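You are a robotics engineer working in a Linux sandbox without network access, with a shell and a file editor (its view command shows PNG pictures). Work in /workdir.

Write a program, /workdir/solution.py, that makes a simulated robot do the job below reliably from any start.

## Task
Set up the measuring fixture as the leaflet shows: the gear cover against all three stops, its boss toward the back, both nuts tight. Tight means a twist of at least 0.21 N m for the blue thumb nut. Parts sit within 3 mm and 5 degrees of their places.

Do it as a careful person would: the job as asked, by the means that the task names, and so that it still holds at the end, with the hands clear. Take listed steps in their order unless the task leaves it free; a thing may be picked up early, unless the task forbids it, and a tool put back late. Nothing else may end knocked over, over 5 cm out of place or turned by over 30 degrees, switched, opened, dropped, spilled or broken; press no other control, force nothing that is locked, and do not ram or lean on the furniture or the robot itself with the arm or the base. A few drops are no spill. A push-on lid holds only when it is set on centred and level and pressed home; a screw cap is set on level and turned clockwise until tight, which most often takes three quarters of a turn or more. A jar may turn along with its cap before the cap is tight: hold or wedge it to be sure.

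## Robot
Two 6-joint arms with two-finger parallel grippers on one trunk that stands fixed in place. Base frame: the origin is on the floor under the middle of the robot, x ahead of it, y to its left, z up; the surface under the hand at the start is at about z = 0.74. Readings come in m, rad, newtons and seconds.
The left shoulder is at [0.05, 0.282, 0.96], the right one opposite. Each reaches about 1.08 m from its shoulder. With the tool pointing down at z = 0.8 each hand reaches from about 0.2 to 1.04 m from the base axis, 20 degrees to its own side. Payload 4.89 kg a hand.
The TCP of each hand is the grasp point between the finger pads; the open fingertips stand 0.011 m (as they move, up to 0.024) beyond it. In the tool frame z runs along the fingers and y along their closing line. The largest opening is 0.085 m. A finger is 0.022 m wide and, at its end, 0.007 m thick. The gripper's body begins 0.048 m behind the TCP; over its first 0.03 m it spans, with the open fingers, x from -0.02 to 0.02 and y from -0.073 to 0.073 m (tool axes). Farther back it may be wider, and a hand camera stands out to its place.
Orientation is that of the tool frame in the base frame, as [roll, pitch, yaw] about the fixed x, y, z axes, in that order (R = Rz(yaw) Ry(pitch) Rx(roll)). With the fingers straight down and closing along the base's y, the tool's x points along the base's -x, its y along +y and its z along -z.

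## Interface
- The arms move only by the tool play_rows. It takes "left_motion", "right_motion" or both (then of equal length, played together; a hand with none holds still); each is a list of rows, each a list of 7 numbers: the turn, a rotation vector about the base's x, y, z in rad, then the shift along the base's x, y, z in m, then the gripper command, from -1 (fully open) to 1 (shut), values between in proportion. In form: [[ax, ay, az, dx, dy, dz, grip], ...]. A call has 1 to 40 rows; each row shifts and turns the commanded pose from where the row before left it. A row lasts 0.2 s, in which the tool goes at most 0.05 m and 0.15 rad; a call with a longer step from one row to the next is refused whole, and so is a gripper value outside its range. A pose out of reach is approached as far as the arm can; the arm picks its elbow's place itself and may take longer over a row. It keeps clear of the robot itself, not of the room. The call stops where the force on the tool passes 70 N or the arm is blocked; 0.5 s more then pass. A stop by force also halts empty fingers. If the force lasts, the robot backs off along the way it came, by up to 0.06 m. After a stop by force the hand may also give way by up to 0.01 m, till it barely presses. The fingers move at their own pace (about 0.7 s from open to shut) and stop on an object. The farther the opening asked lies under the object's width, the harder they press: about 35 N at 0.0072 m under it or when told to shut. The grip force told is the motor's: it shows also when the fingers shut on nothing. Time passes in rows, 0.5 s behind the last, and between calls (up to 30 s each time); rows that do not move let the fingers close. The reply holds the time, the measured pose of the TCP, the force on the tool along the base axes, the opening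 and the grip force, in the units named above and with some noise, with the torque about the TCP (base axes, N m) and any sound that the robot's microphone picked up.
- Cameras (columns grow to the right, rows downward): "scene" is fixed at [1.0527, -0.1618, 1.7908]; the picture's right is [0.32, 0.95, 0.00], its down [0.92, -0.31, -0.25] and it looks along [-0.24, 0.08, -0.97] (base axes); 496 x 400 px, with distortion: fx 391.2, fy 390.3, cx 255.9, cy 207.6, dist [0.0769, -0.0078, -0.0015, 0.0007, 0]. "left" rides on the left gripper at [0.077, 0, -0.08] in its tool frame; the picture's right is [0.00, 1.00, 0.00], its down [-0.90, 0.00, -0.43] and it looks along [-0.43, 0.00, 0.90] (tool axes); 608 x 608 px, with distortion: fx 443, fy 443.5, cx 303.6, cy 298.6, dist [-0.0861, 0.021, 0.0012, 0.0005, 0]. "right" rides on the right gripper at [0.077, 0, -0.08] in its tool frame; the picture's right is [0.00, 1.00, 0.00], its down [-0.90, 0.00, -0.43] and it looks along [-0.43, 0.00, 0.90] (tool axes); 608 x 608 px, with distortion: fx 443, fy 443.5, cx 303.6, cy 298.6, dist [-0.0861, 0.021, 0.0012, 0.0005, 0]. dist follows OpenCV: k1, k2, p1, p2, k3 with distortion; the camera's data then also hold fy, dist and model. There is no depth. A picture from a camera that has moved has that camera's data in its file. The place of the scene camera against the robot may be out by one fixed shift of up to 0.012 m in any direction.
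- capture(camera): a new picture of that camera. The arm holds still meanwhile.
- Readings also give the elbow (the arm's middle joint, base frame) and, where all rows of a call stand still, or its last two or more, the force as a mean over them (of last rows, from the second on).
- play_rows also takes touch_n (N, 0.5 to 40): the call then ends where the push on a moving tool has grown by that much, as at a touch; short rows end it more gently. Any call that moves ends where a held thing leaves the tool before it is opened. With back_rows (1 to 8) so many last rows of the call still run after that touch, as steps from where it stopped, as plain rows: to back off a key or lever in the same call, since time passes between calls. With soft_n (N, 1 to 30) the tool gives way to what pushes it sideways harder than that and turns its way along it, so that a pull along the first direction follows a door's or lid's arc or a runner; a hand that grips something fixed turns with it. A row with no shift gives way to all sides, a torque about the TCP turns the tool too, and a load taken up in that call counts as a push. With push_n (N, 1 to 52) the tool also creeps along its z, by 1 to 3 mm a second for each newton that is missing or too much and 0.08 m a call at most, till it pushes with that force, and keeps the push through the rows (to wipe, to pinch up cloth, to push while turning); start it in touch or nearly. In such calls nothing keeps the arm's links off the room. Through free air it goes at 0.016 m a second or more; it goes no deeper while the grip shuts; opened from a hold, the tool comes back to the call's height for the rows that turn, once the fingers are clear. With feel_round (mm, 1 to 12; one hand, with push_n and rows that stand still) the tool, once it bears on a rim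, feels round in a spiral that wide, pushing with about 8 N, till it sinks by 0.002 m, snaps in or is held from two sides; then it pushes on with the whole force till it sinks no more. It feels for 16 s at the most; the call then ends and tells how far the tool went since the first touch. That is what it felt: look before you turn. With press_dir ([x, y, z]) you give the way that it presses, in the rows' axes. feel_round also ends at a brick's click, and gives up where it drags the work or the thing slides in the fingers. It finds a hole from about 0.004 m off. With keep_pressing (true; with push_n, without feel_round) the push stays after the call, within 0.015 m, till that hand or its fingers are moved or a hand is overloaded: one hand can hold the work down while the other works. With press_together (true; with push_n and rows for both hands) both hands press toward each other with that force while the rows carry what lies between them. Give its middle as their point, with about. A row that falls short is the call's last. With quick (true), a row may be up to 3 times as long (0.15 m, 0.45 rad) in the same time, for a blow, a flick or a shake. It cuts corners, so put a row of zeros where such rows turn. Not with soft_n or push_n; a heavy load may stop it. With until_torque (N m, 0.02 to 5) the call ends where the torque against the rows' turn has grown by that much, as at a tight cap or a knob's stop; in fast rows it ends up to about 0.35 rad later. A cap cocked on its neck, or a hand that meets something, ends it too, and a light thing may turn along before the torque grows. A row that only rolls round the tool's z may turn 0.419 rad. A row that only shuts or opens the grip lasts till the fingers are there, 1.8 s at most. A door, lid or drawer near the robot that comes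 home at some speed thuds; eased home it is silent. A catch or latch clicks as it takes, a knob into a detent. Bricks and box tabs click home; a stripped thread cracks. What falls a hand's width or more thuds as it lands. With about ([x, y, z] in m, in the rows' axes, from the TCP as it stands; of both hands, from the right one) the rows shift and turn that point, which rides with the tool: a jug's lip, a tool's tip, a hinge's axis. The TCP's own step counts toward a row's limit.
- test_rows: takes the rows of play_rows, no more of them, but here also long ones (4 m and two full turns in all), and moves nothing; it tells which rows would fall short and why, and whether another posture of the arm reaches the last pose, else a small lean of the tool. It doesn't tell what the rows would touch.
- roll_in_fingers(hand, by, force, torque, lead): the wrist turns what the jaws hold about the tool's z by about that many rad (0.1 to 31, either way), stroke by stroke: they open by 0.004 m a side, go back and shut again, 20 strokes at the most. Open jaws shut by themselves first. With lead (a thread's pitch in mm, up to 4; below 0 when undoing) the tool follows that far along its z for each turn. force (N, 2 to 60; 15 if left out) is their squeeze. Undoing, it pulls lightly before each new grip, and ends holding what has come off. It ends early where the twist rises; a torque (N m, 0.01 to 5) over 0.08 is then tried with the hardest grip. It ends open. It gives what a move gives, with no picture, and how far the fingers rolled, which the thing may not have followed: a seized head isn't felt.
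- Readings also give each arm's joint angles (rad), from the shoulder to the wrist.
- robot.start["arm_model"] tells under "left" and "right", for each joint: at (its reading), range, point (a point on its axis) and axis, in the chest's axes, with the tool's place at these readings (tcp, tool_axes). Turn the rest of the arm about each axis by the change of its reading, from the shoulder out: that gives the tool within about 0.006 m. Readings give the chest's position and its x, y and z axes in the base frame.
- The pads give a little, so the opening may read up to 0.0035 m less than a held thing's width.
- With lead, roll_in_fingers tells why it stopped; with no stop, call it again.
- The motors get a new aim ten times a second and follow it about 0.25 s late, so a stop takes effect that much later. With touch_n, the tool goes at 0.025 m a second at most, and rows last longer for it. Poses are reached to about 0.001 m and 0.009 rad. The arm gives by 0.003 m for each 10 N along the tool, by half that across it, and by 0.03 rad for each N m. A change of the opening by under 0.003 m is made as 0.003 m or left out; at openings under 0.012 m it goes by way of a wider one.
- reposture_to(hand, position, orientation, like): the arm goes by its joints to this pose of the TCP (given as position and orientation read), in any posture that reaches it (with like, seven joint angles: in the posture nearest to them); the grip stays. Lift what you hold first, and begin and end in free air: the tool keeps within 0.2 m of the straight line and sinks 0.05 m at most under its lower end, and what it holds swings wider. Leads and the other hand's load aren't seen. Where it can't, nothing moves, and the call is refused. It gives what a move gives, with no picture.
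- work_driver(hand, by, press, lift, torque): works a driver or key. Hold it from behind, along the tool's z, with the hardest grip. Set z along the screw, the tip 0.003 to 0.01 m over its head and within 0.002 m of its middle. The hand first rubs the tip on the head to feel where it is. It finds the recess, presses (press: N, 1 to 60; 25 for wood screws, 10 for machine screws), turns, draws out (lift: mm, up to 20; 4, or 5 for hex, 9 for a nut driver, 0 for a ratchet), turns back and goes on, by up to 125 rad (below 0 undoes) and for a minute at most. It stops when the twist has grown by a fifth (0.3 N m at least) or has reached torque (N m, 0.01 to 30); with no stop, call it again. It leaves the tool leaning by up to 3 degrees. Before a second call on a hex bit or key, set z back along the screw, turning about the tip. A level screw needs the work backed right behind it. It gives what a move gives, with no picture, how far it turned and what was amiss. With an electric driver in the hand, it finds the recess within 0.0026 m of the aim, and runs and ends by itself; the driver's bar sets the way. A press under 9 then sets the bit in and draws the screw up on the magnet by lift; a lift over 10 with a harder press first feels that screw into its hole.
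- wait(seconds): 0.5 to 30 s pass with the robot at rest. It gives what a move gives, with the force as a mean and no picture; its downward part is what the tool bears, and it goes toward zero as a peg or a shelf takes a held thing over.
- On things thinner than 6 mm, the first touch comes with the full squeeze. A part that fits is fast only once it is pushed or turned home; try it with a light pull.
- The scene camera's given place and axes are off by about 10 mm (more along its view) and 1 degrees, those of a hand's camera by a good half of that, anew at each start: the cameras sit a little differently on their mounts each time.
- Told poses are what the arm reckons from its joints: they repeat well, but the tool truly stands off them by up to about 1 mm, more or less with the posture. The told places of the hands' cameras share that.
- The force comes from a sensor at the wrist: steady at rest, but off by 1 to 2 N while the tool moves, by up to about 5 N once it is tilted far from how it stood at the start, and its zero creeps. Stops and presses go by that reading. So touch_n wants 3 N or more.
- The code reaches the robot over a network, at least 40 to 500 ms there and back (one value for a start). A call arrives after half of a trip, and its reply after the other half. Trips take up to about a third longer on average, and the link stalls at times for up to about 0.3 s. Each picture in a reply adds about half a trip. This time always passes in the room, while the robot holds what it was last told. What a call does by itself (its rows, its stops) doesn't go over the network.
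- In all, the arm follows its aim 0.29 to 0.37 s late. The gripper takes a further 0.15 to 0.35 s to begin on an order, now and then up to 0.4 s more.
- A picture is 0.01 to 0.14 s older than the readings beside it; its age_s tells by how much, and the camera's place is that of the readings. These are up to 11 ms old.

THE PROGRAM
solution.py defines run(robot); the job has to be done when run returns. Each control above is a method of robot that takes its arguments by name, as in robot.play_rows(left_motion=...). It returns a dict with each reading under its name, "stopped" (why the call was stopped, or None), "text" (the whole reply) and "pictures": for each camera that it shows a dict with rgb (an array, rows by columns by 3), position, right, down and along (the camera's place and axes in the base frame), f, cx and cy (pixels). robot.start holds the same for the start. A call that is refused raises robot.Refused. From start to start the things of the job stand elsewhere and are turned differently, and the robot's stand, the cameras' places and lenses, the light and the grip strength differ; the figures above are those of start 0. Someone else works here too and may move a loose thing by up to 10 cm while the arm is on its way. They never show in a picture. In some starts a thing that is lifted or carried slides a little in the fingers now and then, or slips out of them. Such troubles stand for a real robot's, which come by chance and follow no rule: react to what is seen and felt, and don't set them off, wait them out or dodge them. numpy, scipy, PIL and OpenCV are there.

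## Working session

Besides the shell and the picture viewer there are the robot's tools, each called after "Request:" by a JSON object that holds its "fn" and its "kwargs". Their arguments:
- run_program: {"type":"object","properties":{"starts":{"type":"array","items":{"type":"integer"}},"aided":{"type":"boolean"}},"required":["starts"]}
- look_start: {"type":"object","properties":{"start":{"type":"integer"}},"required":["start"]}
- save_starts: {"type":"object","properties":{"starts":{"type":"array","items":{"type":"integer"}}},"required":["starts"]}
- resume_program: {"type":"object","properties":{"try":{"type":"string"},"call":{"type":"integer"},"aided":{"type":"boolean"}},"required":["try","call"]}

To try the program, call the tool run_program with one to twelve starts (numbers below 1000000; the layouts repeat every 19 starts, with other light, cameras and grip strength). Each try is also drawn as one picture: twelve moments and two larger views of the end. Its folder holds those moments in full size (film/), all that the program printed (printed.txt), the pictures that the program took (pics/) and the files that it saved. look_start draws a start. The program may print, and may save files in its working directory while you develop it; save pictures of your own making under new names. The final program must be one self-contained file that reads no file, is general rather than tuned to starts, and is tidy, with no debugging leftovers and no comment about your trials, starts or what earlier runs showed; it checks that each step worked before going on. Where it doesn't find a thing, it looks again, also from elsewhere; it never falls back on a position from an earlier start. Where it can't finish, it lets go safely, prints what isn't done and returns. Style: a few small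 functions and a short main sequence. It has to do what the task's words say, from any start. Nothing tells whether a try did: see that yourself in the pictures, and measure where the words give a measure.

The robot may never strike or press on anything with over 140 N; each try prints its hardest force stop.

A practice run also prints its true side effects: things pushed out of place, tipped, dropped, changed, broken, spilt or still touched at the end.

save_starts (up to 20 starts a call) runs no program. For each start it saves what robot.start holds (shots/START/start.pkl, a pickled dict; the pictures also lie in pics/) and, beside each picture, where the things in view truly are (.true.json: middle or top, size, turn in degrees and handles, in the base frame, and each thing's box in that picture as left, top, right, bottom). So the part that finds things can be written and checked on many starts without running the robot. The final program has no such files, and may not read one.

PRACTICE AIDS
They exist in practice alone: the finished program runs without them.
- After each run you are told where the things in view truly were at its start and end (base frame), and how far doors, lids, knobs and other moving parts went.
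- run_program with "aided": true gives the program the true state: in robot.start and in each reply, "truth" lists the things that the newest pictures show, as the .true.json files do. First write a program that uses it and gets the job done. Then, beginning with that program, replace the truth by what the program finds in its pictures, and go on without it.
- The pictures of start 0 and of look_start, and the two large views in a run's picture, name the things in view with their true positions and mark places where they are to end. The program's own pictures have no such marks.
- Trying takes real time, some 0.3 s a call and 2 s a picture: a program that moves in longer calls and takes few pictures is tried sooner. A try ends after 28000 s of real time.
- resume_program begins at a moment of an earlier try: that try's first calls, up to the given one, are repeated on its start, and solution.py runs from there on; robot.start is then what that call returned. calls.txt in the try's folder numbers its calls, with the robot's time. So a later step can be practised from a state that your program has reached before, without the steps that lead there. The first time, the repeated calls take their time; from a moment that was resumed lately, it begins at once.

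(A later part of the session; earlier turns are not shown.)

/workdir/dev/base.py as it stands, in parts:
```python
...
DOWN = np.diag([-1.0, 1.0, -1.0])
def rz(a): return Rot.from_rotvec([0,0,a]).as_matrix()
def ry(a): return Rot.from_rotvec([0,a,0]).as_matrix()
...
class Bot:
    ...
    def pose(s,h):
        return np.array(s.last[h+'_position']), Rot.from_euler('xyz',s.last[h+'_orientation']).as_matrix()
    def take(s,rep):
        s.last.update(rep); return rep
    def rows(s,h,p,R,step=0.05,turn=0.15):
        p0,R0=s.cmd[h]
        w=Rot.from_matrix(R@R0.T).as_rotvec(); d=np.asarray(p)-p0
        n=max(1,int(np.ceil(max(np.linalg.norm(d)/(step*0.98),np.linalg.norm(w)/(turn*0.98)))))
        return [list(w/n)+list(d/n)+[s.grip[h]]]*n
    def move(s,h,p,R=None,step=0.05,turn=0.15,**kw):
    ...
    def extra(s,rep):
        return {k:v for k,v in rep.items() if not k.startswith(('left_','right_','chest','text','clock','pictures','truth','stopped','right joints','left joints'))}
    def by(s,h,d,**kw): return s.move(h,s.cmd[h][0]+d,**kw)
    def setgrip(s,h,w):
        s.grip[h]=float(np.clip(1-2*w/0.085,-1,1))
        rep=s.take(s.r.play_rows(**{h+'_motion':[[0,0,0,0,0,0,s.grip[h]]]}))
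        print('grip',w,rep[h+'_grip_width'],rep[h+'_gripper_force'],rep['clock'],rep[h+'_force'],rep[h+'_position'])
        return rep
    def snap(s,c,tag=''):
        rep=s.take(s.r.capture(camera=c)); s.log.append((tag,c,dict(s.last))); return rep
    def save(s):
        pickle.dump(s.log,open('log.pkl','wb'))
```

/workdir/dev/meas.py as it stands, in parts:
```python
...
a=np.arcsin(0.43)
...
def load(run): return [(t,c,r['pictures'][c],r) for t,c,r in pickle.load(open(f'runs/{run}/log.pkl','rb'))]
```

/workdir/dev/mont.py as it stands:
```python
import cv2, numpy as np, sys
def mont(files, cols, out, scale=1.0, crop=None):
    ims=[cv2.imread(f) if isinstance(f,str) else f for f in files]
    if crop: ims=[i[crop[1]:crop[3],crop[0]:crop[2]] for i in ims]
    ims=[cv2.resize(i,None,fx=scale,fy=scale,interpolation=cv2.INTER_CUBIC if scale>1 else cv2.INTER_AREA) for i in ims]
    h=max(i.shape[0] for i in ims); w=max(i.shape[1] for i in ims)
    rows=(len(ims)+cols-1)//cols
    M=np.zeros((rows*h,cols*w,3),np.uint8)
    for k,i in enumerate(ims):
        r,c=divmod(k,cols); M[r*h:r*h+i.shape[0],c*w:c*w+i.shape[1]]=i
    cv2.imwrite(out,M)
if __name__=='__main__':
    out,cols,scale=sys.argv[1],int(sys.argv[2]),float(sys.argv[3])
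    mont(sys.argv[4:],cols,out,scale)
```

```bash
cd /workdir; ls runs; cut -c1-600 runs/007*/printed.txt | sed 's/stopped stopped in//; s/the commanded pose now.*//' | head -18 | tr -s ' '; P=runs/007_start0/pics; F=($(ls $P/*left.png)); echo ${F[@]}; python3 - <<'E'
import sys; sys.path.insert(0,'dev')
from meas import *
L=load('007_start0'); A=load('006_start0')
ims=[P['rgb'][...,::-1] for t,c,P,r in (L[0],L[1],L[2],L[-1],A[2],A[5])]
mont(ims,3,'dev/a.png',.85)
E
```

```text
002_start3
003_start0
004_start0
005_start0
006_start0
007_start0
right move [ 0.75 -0.38 0.95] err [0.8 1. 0.2] [ 0.003 0.004 -0.002] t 214.7 F [0.0, 0.1, 0.0] [0.0, 0.03, 0.0] {}
grip 0.044 0.0452 0.1 215.7 [-0.2, -0.4, 0.1] [0.8194, 0.2998, 0.9502]
left move [0.855 0.28 0.828] err [-0.6 0.3 -0.4] [ 0.003 -0.002 0.002] t 217.2 F [0.1, -0.4, 1.0] [0.06, 0.01, 0.01] {}
left move [0.855 0.28 0.7765] err [-0.4 0.1 -0.3] [ 0.002 -0.001 0.004] t 218.6 F [0.2, 0.0, 0.4] [0.0, 0.02, 0.03] {}
grip 0 0.0281 34.5 220.6 [-0.4, 0.0, 0.6] [0.8546, 0.28, 0.7763]
left move [0.855 0.28 0.8965] err [-0.5 -0.1 -0.7] [ 0.003 -0.002 -0.003] t 222.3 F [-0.1, -0.4, -0.5] [0.07, -0.01, 0.01] {}
left move [ 0.8 -0.05 0.8925] err [-0.7 1.4 -0.4] [-0. -0.002 -0.003] t 225.3 F [0.3, -0.1, 0.4] [0.02, 0.07, 0.01] {}
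left move [ 0.8 -0.05 0.8585] err [-0.7 0.6 -0.5] [-0. -0.002 -0.003] t 227.3 F [0.0, -0.3, 0.3] [0.06, 0.01, 0.02] {}
 row 11 (left hand): the force on the tool changed by as much as was asked; 
left move [ 0.8 -0.05 0.8375] err [-0.5 0.1 2.5] [-0. -0.002 -0.003] t 230.4 F [0.3, -0.3, 0.4] [0.04, -0.03, 0.02] {}
260.4 None [0.8003, -0.0502, 0.8391] [3.138, 0.005, 2.646] 0.0416 [-0.2, 0.0, 0.1] [0.01, -0.02, 0.0] {'fingers rolled': 6.283, 'strokes': 4}
290.5 None [0.8001, -0.0501, 0.838] [3.136, 0.007, 2.648] 0.0419 [0.1, -0.3, 0.7] [0.06, 0.02, 0.02] {'fingers rolled': 6.283, 'strokes': 4}
321.2 None [0.8, -0.0503, 0.8367] [3.129, 0.009, 2.66] 0.0419 [0.0, -0.5, 0.4] [0.07, 0.0, 0.03] {'fingers rolled': 6.283, 'strokes': 4}
375.8 None [0.7999, -0.0504, 0.8348] [3.124, 0.01, 2.723] 0.0419 [-0.2, -0.7, 0.3] [0.09, -0.03, 0.01] {'fingers rolled': 12.497, 'strokes': 6}
414.0 the twist at the wrist rose to the torque asked for [0.7999, -0.05, 0.8339] [3.129, 0.009, 2.859] 0.0422 [-0.3, -0.3, 0.0] [0.05, -0.05, 0.0] {'fingers rolled': 6.597, 'strokes': 5}
clock: 414.0
left_position: [0.7999, -0.05, 0.8339]
left_orientation: [3.129, 0.009, 2.859]
runs/007_start0/pics/179_left.png runs/007_start0/pics/181_left.png runs/007_start0/pics/184_left.png runs/007_start0/pics/187_left.png runs/007_start0/pics/190_left.png runs/007_start0/pics/193_left.png runs/007_start0/pics/196_left.png runs/007_start0/pics/198_left.png
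```

View /workdir/dev/a.png

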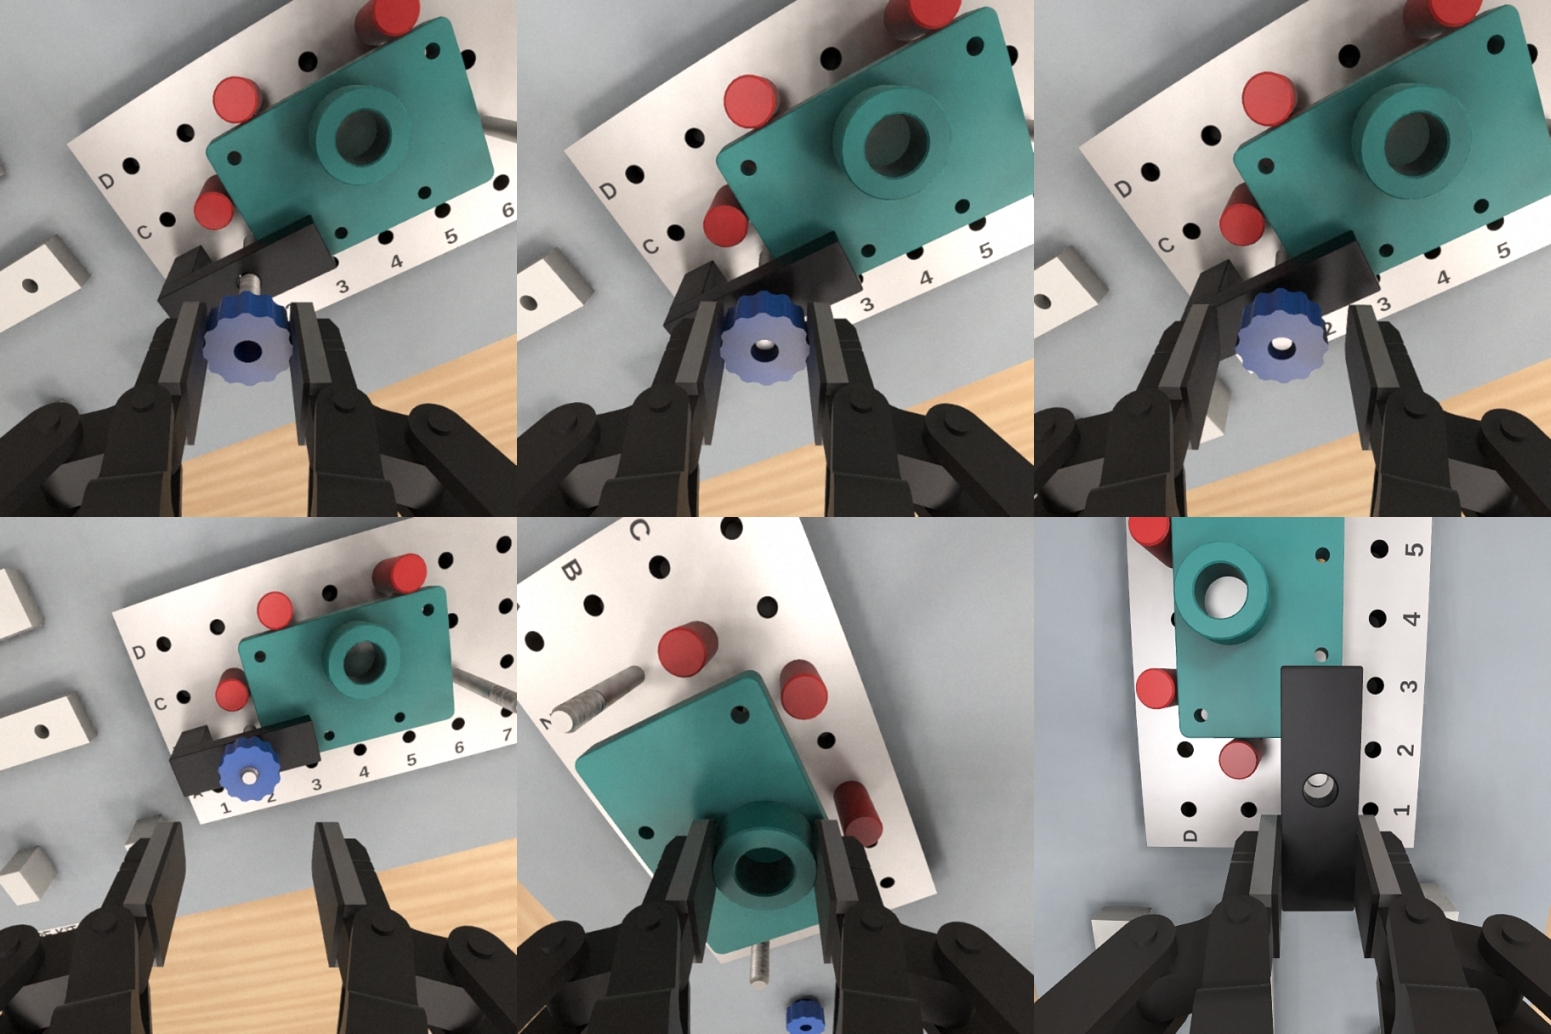

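```bash
cd /workdir; cat dev/base.py > solution.py; cat >> solution.py <<'E'
def hole(n): return np.array([0.785+0.045-0.03*'ABCD'.index(n[0]),0.01+0.03*(int(n[1])-4),0.764])
def run(robot):
    b=Bot(robot)
    b.move('right',[0.75,-0.38,0.95],DOWN)
    h='left'
    b.setgrip(h,0.044)
    G=ry(-.3)@DOWN; m=np.array([0,0,.013])-G[:,2]*.016
    c=np.array([.855,.28,.748]); Y=rz(.4)
    b.move(h,c+Y@m+[0,0,.05],Y@G); b.move(h,c+Y@m,step=0.02); b.setgrip(h,0); b.by(h,[0,0,.12],step=.03)
    s=hole('B2'); t=s+[0,0,.06]+Y@m
    b.move(h,t+[0,0,.04]); b.move(h,t+[0,0,.004],step=.02)
    b.move(h,t+[0,0,-.015],step=.003,touch_n=4)
    z=b.pose(h)[0][2]-m[2]; print('nut bottom',z)
    yaw=.4
    def turn(by,rate,dz,**kw):
        nonlocal yaw
        n=int(np.ceil(abs(by)/rate)); rows=[]
        for k in range(n):
            d=(rz(yaw+by*(k+1)/n)-rz(yaw+by*k/n))@m+[0,0,dz/n]
            rows.append([0,0,by/n,*d,b.grip[h]])
        t0=b.last['clock']
        rep=b.take(robot.play_rows(left_motion=rows,**kw)); R=b.pose(h)[1]
        y=np.arctan2(-R[0,1],R[1,1]); y=yaw+by+(y-yaw-by+np.pi)%(2*np.pi)-np.pi
        yaw=y if rep['stopped'] else yaw+by
        print(round(rep['clock']-t0,1),'yaw',round(yaw,3),round(y,3),'axis',(b.pose(h)[0]-rz(y)@m-s)*1000,rep[h+'_force'],rep[h+'_torque'],rep[h+'_grip_width'],rep['stopped'],b.extra(rep))
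        return rep
    for k in range(24):
        rep=turn(-2,.3,-.00125*2/6.283,quick=True,until_torque=.15) if k<16 else turn(-2,.14,-.00125*2/6.283,until_torque=.15)
        if rep['stopped'] and k>=16: break
        b.grip[h]=1-2*.036/.085; b.take(robot.play_rows(left_motion=[[0,0,0,0,0,0,b.grip[h]]]))
        turn(.4-yaw,.4,0,quick=True)
        b.grip[h]=1; b.take(robot.play_rows(left_motion=[[0,0,0,0,0,0,b.grip[h]]]))
    for k in range(25): turn(-.03,.14,0)
    b.setgrip(h,.04)
    b.cmd[h]=b.pose(h); b.by(h,[0,0,.06]); b.snap(h,'nut')
    b.save()
E
```

```text
(no output)
```

Request:
{"fn": "resume_program", "kwargs": {"try": "006_start0", "call": 137, "aided": true}}

```text
start 0: the program ran to its end; ended at 374 s after 102 calls; force stops 0; side effects: none; picture: runs/008_start0/film.png
truly, at the start (base frame, m): short rest peg middle [0.761, -0.361, 0.755], turned 142.0 degrees; short rest peg middle [0.608, -0.198, 0.755], turned 67.0 degrees; short rest peg middle [0.65, -0.281, 0.763], turned -46.0 degrees; tall stop peg middle [0.739, -0.285, 0.769], turned -171.0 degrees; tall stop peg middle [0.698, -0.331, 0.769], turned -122.0 degrees; tall stop peg middle [0.655, -0.048, 0.769], turned -164.0 degrees; gear cover middle [0.71, 0.295, 0.762], turned -40.0 degrees; strap clamp middle [0.945, -0.362, 0.752], turned 100.0 degrees; strap clamp middle [0.907, -0.206, 0.756], turned -100.0 degrees; blue thumb nut middle [0.832, 0.206, 0.756], turned -167.0 degrees; blue thumb nut middle [0.855, 0.28, 0.756], turned 90.0 degrees; fixture leaflet middle [0.515, 0.08, 0.873], turned 90.0 degrees; grid plate middle [0.785, 0.01, 0.786], turned 90.0 degrees; fixture kit board middle [0.785, 0.01, 0.759], turned 90.0 degrees
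truly, at the end (base frame, m): tall stop peg middle [0.769, -0.05, 0.773], turned -99.0 degrees; tall stop peg middle [0.739, -0.02, 0.773], turned -53.0 degrees; gear cover middle [0.779, 0.007, 0.796], turned 89.0 degrees; strap clamp middle [0.945, -0.362, 0.752], turned 100.0 degrees; strap clamp middle [0.797, -0.051, 0.784], turned 39.0 degrees; blue thumb nut middle [0.832, 0.206, 0.756], turned -167.0 degrees; blue thumb nut middle [0.8, -0.05, 0.813], turned -6.0 degrees; grid plate middle [0.785, 0.01, 0.786], turned 90.0 degrees; fixture kit board middle [0.785, 0.01, 0.759], turned 90.0 degrees; fixture leaflet middle [0.515, 0.08, 0.873], turned 90.0 degrees
, -0.6, 0.3] [0.09, 0.13, 0.11] 0.0277 None {}
0.9 yaw 0.124 0.127 axis [-0.2095  0.0972 37.8146] [0.5, -0.1, -0.1] [0.12, 0.09, 0.09] 0.0277 None {}
0.9 yaw 0.094 0.091 axis [-0.2911  0.328  38.1146] [1.3, -0.5, 0.1] [0.1, 0.12, 0.1] 0.0277 None {}
1.0 yaw 0.064 0.065 axis [-0.2816  0.3054 38.1146] [1.3, -1.3, 0.3] [0.16, 0.1, 0.11] 0.0277 None {}
1.1 yaw 0.034 0.037 axis [-0.2749  0.2732 38.1146] [0.8, -0.1, -0.1] [0.12, 0.17, 0.12] 0.0277 None {}
0.9 yaw 0.004 0.009 axis [-0.2719  0.2409 38.0146] [0.9, -0.5, 0.0] [0.16, 0.1, 0.17] 0.0277 None {}
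1.0 yaw -0.026 -0.021 axis [-0.2727  0.3029 38.0146] [0.6, -0.6, -0.4] [0.12, 0.06, 0.16] 0.0277 None {}
0.9 yaw -0.056 -0.058 axis [-0.1796  0.2267 37.7146] [1.2, -0.8, 0.2] [0.09, 0.12, 0.15] 0.0277 None {}
1.0 yaw -0.086 -0.083 axis [-0.1878  0.3102 37.7146] [1.1, -0.7, 0.4] [0.13, 0.14, 0.15] 0.0277 None {}
0.9 yaw -0.116 -0.112 axis [-0.2011  0.2737 37.7146] [0.7, -1.0, -0.1] [0.13, 0.1, 0.15] 0.0277 None {}
0.9 yaw -0.146 -0.147 axis [-0.1226  0.3082 37.7146] [0.4, -0.9, -0.3] [0.08, 0.09, 0.12] 0.0277 None {}
1.0 yaw -0.176 -0.172 axis [-0.0411  0.0929 37.9146] [0.2, -0.8, 0.2] [0.11, 0.01, 0.17] 0.0277 None {}
0.9 yaw -0.206 -0.201 axis [-0.0664  0.0581 37.9146] [0.7, -0.8, 0.3] [0.13, 0.07, 0.15] 0.0277 None {}
0.9 yaw -0.236 -0.234 axis [-0.0007  0.003  37.9146] [1.4, 1.8, 0.4] [0.08, 0.09, 0.16] 0.0277 None {}
1.0 yaw -0.266 -0.261 axis [-0.0313 -0.018  37.9146] [1.7, 2.3, 0.6] [0.09, 0.08, 0.18] 0.0277 None {}
0.9 yaw -0.296 -0.296 axis [ 0.0225  0.0202 38.0146] [2.1, 2.4, 0.3] [0.11, 0.05, 0.11] 0.0277 None {}
0.9 yaw -0.326 -0.324 axis [-0.0179  0.0942 37.9146] [2.1, 2.3, 0.6] [0.15, 0.04, 0.09] 0.0277 None {}
1.0 yaw -0.356 -0.355 axis [ 0.0343  0.0585 37.9146] [2.3, 2.3, 0.7] [0.12, 0.07, 0.13] 0.0277 None {}
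0.9 yaw -0.386 -0.38 axis [-0.0081  0.0482 37.9146] [2.1, 3.0, 0.5] [0.06, 0.05, 0.17] 0.0277 None {}
1.0 yaw -0.416 -0.412 axis [ 0.0319  0.1048 37.9146] [1.9, 2.2, 0.7] [0.07, 0.06, 0.17] 0.0277 None {}
0.9 yaw -0.446 -0.447 axis [ 0.0635  0.0556 38.0146] [1.9, 2.0, 0.8] [0.07, 0.09, 0.07] 0.0277 None {}
0.9 yaw -0.476 -0.472 axis [-0.2889 -0.0503 37.9146] [1.6, 2.2, 0.4] [0.08, 0.05, 0.05] 0.0277 None {}
1.0 yaw -0.506 -0.509 axis [-0.27   -0.1022 37.9146] [1.7, 2.1, 0.8] [0.08, 0.06, 0.07] 0.0277 None {}
grip 0.04 0.0403 0.1 372.9 [0.8, -0.5, 0.1] [0.7955, -0.0487, 0.8299]
left move [ 0.7955 -0.0487  0.8899] err [0.1 0.1 0. ] [0. 0. 0.] t 374.0 F [0.3, -0.5, -0.1] [0.09, 0.02, -0.01] {}
```

```bash
cd /workdir; cut -c1-260 runs/008*/printed.txt | sed 's/stopped stopped in//; s/the commanded pose now.*//; s/None {}//' | sed -n '/nut bottom/,$p' | tr -s ' ' | awk 'NR<8 || NR>28'
```

```text
nut bottom 0.8111146161739904
2.2 yaw -1.6 -1.6 axis [ 0.0614 0.1737 46.9146] [4.9, -2.6, -0.9] [0.1, -0.06, 0.05] 0.0277 
1.8 yaw 0.4 0.398 axis [-0.842 0.6344 46.6146] [1.2, -0.8, 0.2] [0.13, 0.16, 0.09] 0.0363 
2.2 yaw -1.6 -1.601 axis [ 0.0569 0.6738 46.3146] [3.0, -0.6, -0.6] [0.02, -0.09, 0.04] 0.0271 
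1.7 yaw 0.4 0.402 axis [-0.9481 0.7488 45.7146] [1.1, -0.7, -0.4] [0.12, 0.13, 0.07] 0.0363 
2.1 yaw -1.6 -1.603 axis [-0.0509 0.8741 45.6146] [5.9, -1.1, 0.1] [0.06, -0.04, 0.06] 0.0271 
1.8 yaw 0.4 0.399 axis [-1.0425 0.2354 45.2146] [0.7, -0.5, 0.1] [0.07, 0.1, 0.04] 0.0363 
1.7 yaw 0.4 0.4 axis [-3.1444 2.14 37.6146] [1.0, -0.7, 0.0] [0.1, 0.14, 0.06] 0.0363 
2.5 yaw -1.576 -1.576 axis [-0.5252 2.3717 37.8146] [1.0, -0.4, -0.1] [0.09, 0.0, -0.02] 0.0267 stopped in row 7 (left hand): the torque grew by the amount asked; the commanded pose is now the measured one {}
1.9 yaw 0.4 0.403 axis [-0.7506 2.0546 38.1146] [0.9, -0.4, 0.2] [0.04, 0.14, 0.06] 0.036 
2.2 yaw -1.6 -1.598 axis [-0.4292 0.3734 38.3146] [1.4, -6.4, 1.1] [0.08, -0.1, 0.08] 0.0271 
1.9 yaw 0.4 0.405 axis [-0.9535 1.9615 37.1146] [1.0, -1.1, -0.1] [0.15, 0.14, 0.09] 0.0363 
1.2 yaw 0.244 0.244 axis [-0.3118 0.1425 37.8146] [0.6, -3.5, 0.0] [0.17, 0.1, 0.04] 0.0277 stopped in row 3 (left hand): the torque grew by the amount asked; the commanded pose is now the measured one {}
1.0 yaw 0.214 0.215 axis [-0.2802 0.1071 37.8146] [0.1, -1.3, 0.2] [0.15, 0.07, 0.09] 0.0277 
1.0 yaw 0.184 0.187 axis [-0.2538 0.0774 37.8146] [1.2, -1.4, 0.1] [0.12, 0.13, 0.11] 0.0277 
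0.9 yaw 0.154 0.152 axis [-0.2259 0.1143 37.7146] [0.6, -0.6, 0.3] [0.09, 0.13, 0.11] 0.0277 
0.9 yaw 0.124 0.127 axis [-0.2095 0.0972 37.8146] [0.5, -0.1, -0.1] [0.12, 0.09, 0.09] 0.0277 
0.9 yaw 0.094 0.091 axis [-0.2911 0.328 38.1146] [1.3, -0.5, 0.1] [0.1, 0.12, 0.1] 0.0277 
1.0 yaw 0.064 0.065 axis [-0.2816 0.3054 38.1146] [1.3, -1.3, 0.3] [0.16, 0.1, 0.11] 0.0277 
1.1 yaw 0.034 0.037 axis [-0.2749 0.2732 38.1146] [0.8, -0.1, -0.1] [0.12, 0.17, 0.12] 0.0277 
0.9 yaw 0.004 0.009 axis [-0.2719 0.2409 38.0146] [0.9, -0.5, 0.0] [0.16, 0.1, 0.17] 0.0277 
1.0 yaw -0.026 -0.021 axis [-0.2727 0.3029 38.0146] [0.6, -0.6, -0.4] [0.12, 0.06, 0.16] 0.0277 
0.9 yaw -0.056 -0.058 axis [-0.1796 0.2267 37.7146] [1.2, -0.8, 0.2] [0.09, 0.12, 0.15] 0.0277 
1.0 yaw -0.086 -0.083 axis [-0.1878 0.3102 37.7146] [1.1, -0.7, 0.4] [0.13, 0.14, 0.15] 0.0277 
0.9 yaw -0.116 -0.112 axis [-0.2011 0.2737 37.7146] [0.7, -1.0, -0.1] [0.13, 0.1, 0.15] 0.0277 
0.9 yaw -0.146 -0.147 axis [-0.1226 0.3082 37.7146] [0.4, -0.9, -0.3] [0.08, 0.09, 0.12] 0.0277 
1.0 yaw -0.176 -0.172 axis [-0.0411 0.0929 37.9146] [0.2, -0.8, 0.2] [0.11, 0.01, 0.17] 0.0277 
0.9 yaw -0.206 -0.201 axis [-0.0664 0.0581 37.9146] [0.7, -0.8, 0.3] [0.13, 0.07, 0.15] 0.0277 
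0.9 yaw -0.236 -0.234 axis [-0.0007 0.003 37.9146] [1.4, 1.8, 0.4] [0.08, 0.09, 0.16] 0.0277 
1.0 yaw -0.266 -0.261 axis [-0.0313 -0.018 37.9146] [1.7, 2.3, 0.6] [0.09, 0.08, 0.18] 0.0277 
0.9 yaw -0.296 -0.296 axis [ 0.0225 0.0202 38.0146] [2.1, 2.4, 0.3] [0.11, 0.05, 0.11] 0.0277 
0.9 yaw -0.326 -0.324 axis [-0.0179 0.0942 37.9146] [2.1, 2.3, 0.6] [0.15, 0.04, 0.09] 0.0277 
1.0 yaw -0.356 -0.355 axis [ 0.0343 0.0585 37.9146] [2.3, 2.3, 0.7] [0.12, 0.07, 0.13] 0.0277 
0.9 yaw -0.386 -0.38 axis [-0.0081 0.0482 37.9146] [2.1, 3.0, 0.5] [0.06, 0.05, 0.17] 0.0277 
1.0 yaw -0.416 -0.412 axis [ 0.0319 0.1048 37.9146] [1.9, 2.2, 0.7] [0.07, 0.06, 0.17] 0.0277 
0.9 yaw -0.446 -0.447 axis [ 0.0635 0.0556 38.0146] [1.9, 2.0, 0.8] [0.07, 0.09, 0.07] 0.0277 
0.9 yaw -0.476 -0.472 axis [-0.2889 -0.0503 37.9146] [1.6, 2.2, 0.4] [0.08, 0.05, 0.05] 0.0277 
1.0 yaw -0.506 -0.509 axis [-0.27 -0.1022 37.9146] [1.7, 2.1, 0.8] [0.08, 0.06, 0.07] 0.0277 
grip 0.04 0.0403 0.1 372.9 [0.8, -0.5, 0.1] [0.7955, -0.0487, 0.8299]
left move [ 0.7955 -0.0487 0.8899] err [0.1 0.1 0. ] [0. 0. 0.] t 374.0 F [0.3, -0.5, -0.1] [0.09, 0.02, -0.01] {}
```

```bash
cd /workdir
cat > dev/col.py <<'E'
import pickle, json, numpy as np, cv2
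np.set_printoptions(precision=2, suppress=True, linewidth=200)
def feats(c):
    r,g,b=c[...,0],c[...,1],c[...,2]
    return dict(red=(r-g)/(r+g+10),yel=(g-b)/(g+b+10),teal=(g-r)/(g+r+10),blue=(b-g)/(b+g+10),lum=c.mean(-1))
key={'short rest peg':'yel','tall stop peg':'red','gear cover':'teal','blue thumb nut':'blue','strap clamp':'lum'}
for s in range(19):
    st=pickle.load(open(f'shots/{s}/start.pkl','rb')); line=f'{s:2d}'
    for cam in ('right','left'):
        c=cv2.GaussianBlur(st['pictures'][cam]['rgb'].astype(np.float32),(0,0),.8); F=feats(c); seen=set()
        for t in json.load(open(f'shots/{s}/pics/000_{cam}.true.json'))['things']:
            k=key.get(t['name'])
            if not k or k in seen: continue
            l,u,r,d=t['box']
            if min(l,u)<12 or max(r,d)>595 or (d>380 and (l<190 or r>480)): continue
            seen.add(k); f=F[k][u:d,l:r]; o=np.r_[F[k][u-10:u-5,l:r].ravel(),F[k][d+5:d+10,l:r].ravel()]
            line+=f' {k}{np.percentile(f,[10,30] if k=="lum" else [60,90]).round(0 if k=="lum" else 2)}/{np.median(o):.2f}'
        if cam=='right':
            wood=(F['red']>.04)&(F['red']<.25)&(F['yel']>.08)&(F['lum']>70); line+=f" wood y{np.percentile(F['yel'][wood],[50,98])} r{np.percentile(F['red'][wood],98):.2f}"
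    print(line)
E
python3 dev/col.py
```

```text
Traceback (most recent call last):
  File "/workdir/dev/col.py", line 14, in <module>
    l,u,r,d=t['box']
            ~^^^^^^^
KeyError: 'box'
```

```bash
cd /workdir; ls -la . dev runs; nproc; free -g
```

```text
.:
total 40
drwxr-xr-x  7 agent agent 4096 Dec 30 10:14 .
drwxr-xr-x 22 root  root  4096 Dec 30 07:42 ..
drwxr-xr-x  2 agent agent 4096 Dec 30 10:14 dev
drwxr-xr-x  2 agent agent 4096 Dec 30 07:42 pics
drwxr-xr-x  9 agent agent 4096 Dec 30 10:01 runs
drwxr-xr-x 21 agent agent 4096 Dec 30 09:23 shots
-rw-r--r--  1 agent agent 4224 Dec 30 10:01 solution.py
drwxr-xr-x  3 agent agent 4096 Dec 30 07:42 start0

dev:
total 4936
drwxr-xr-x 2 agent agent    4096 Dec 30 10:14 .
drwxr-xr-x 7 agent agent    4096 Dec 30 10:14 ..
-rw-r--r-- 1 agent agent 2064680 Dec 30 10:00 a.png
-rw-r--r-- 1 agent agent  681381 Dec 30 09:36 b.png
-rw-r--r-- 1 agent agent    2392 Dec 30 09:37 base.py
-rw-r--r-- 1 agent agent 1878543 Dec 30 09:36 c.png
-rw-r--r-- 1 agent agent     700 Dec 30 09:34 cal0.py
-rw-r--r-- 1 agent agent    2923 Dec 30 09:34 cal1.py
-rw-r--r-- 1 agent agent     260 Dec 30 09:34 cal_cam.pkl
-rw-r--r-- 1 agent agent     260 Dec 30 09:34 cal_tcp.pkl
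-rw-r--r-- 1 agent agent    1324 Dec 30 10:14 col.py
-rw-r--r-- 1 agent agent    2105 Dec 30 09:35 m1.py
-rw-r--r-- 1 agent agent    2411 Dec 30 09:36 m2.py
-rw-r--r-- 1 agent agent     973 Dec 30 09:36 m3.py
-rw-r--r-- 1 agent agent    4245 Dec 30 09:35 meas.py
-rw-r--r-- 1 agent agent     732 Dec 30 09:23 mont.py
-rw-r--r-- 1 agent agent  207465 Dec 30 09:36 t0.png
-rw-r--r-- 1 agent agent  153553 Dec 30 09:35 t1.png

runs:
total 36
drwxr-xr-x 9 agent agent 4096 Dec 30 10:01 .
drwxr-xr-x 7 agent agent 4096 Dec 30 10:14 ..
drwxr-xr-x 3 agent agent 4096 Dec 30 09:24 002_start3
drwxr-xr-x 4 agent agent 4096 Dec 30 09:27 003_start0
drwxr-xr-x 4 agent agent 4096 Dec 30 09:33 004_start0
drwxr-xr-x 4 agent agent 4096 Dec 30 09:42 005_start0
drwxr-xr-x 4 agent agent 4096 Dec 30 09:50 006_start0
drwxr-xr-x 4 agent agent 4096 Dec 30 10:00 007_start0
drwxr-xr-x 4 agent agent 4096 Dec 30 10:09 008_start0
2
               total        used        free      shared  buff/cache   available
Mem:               3           0           3           0           0           3
Swap:              0           0           0
```

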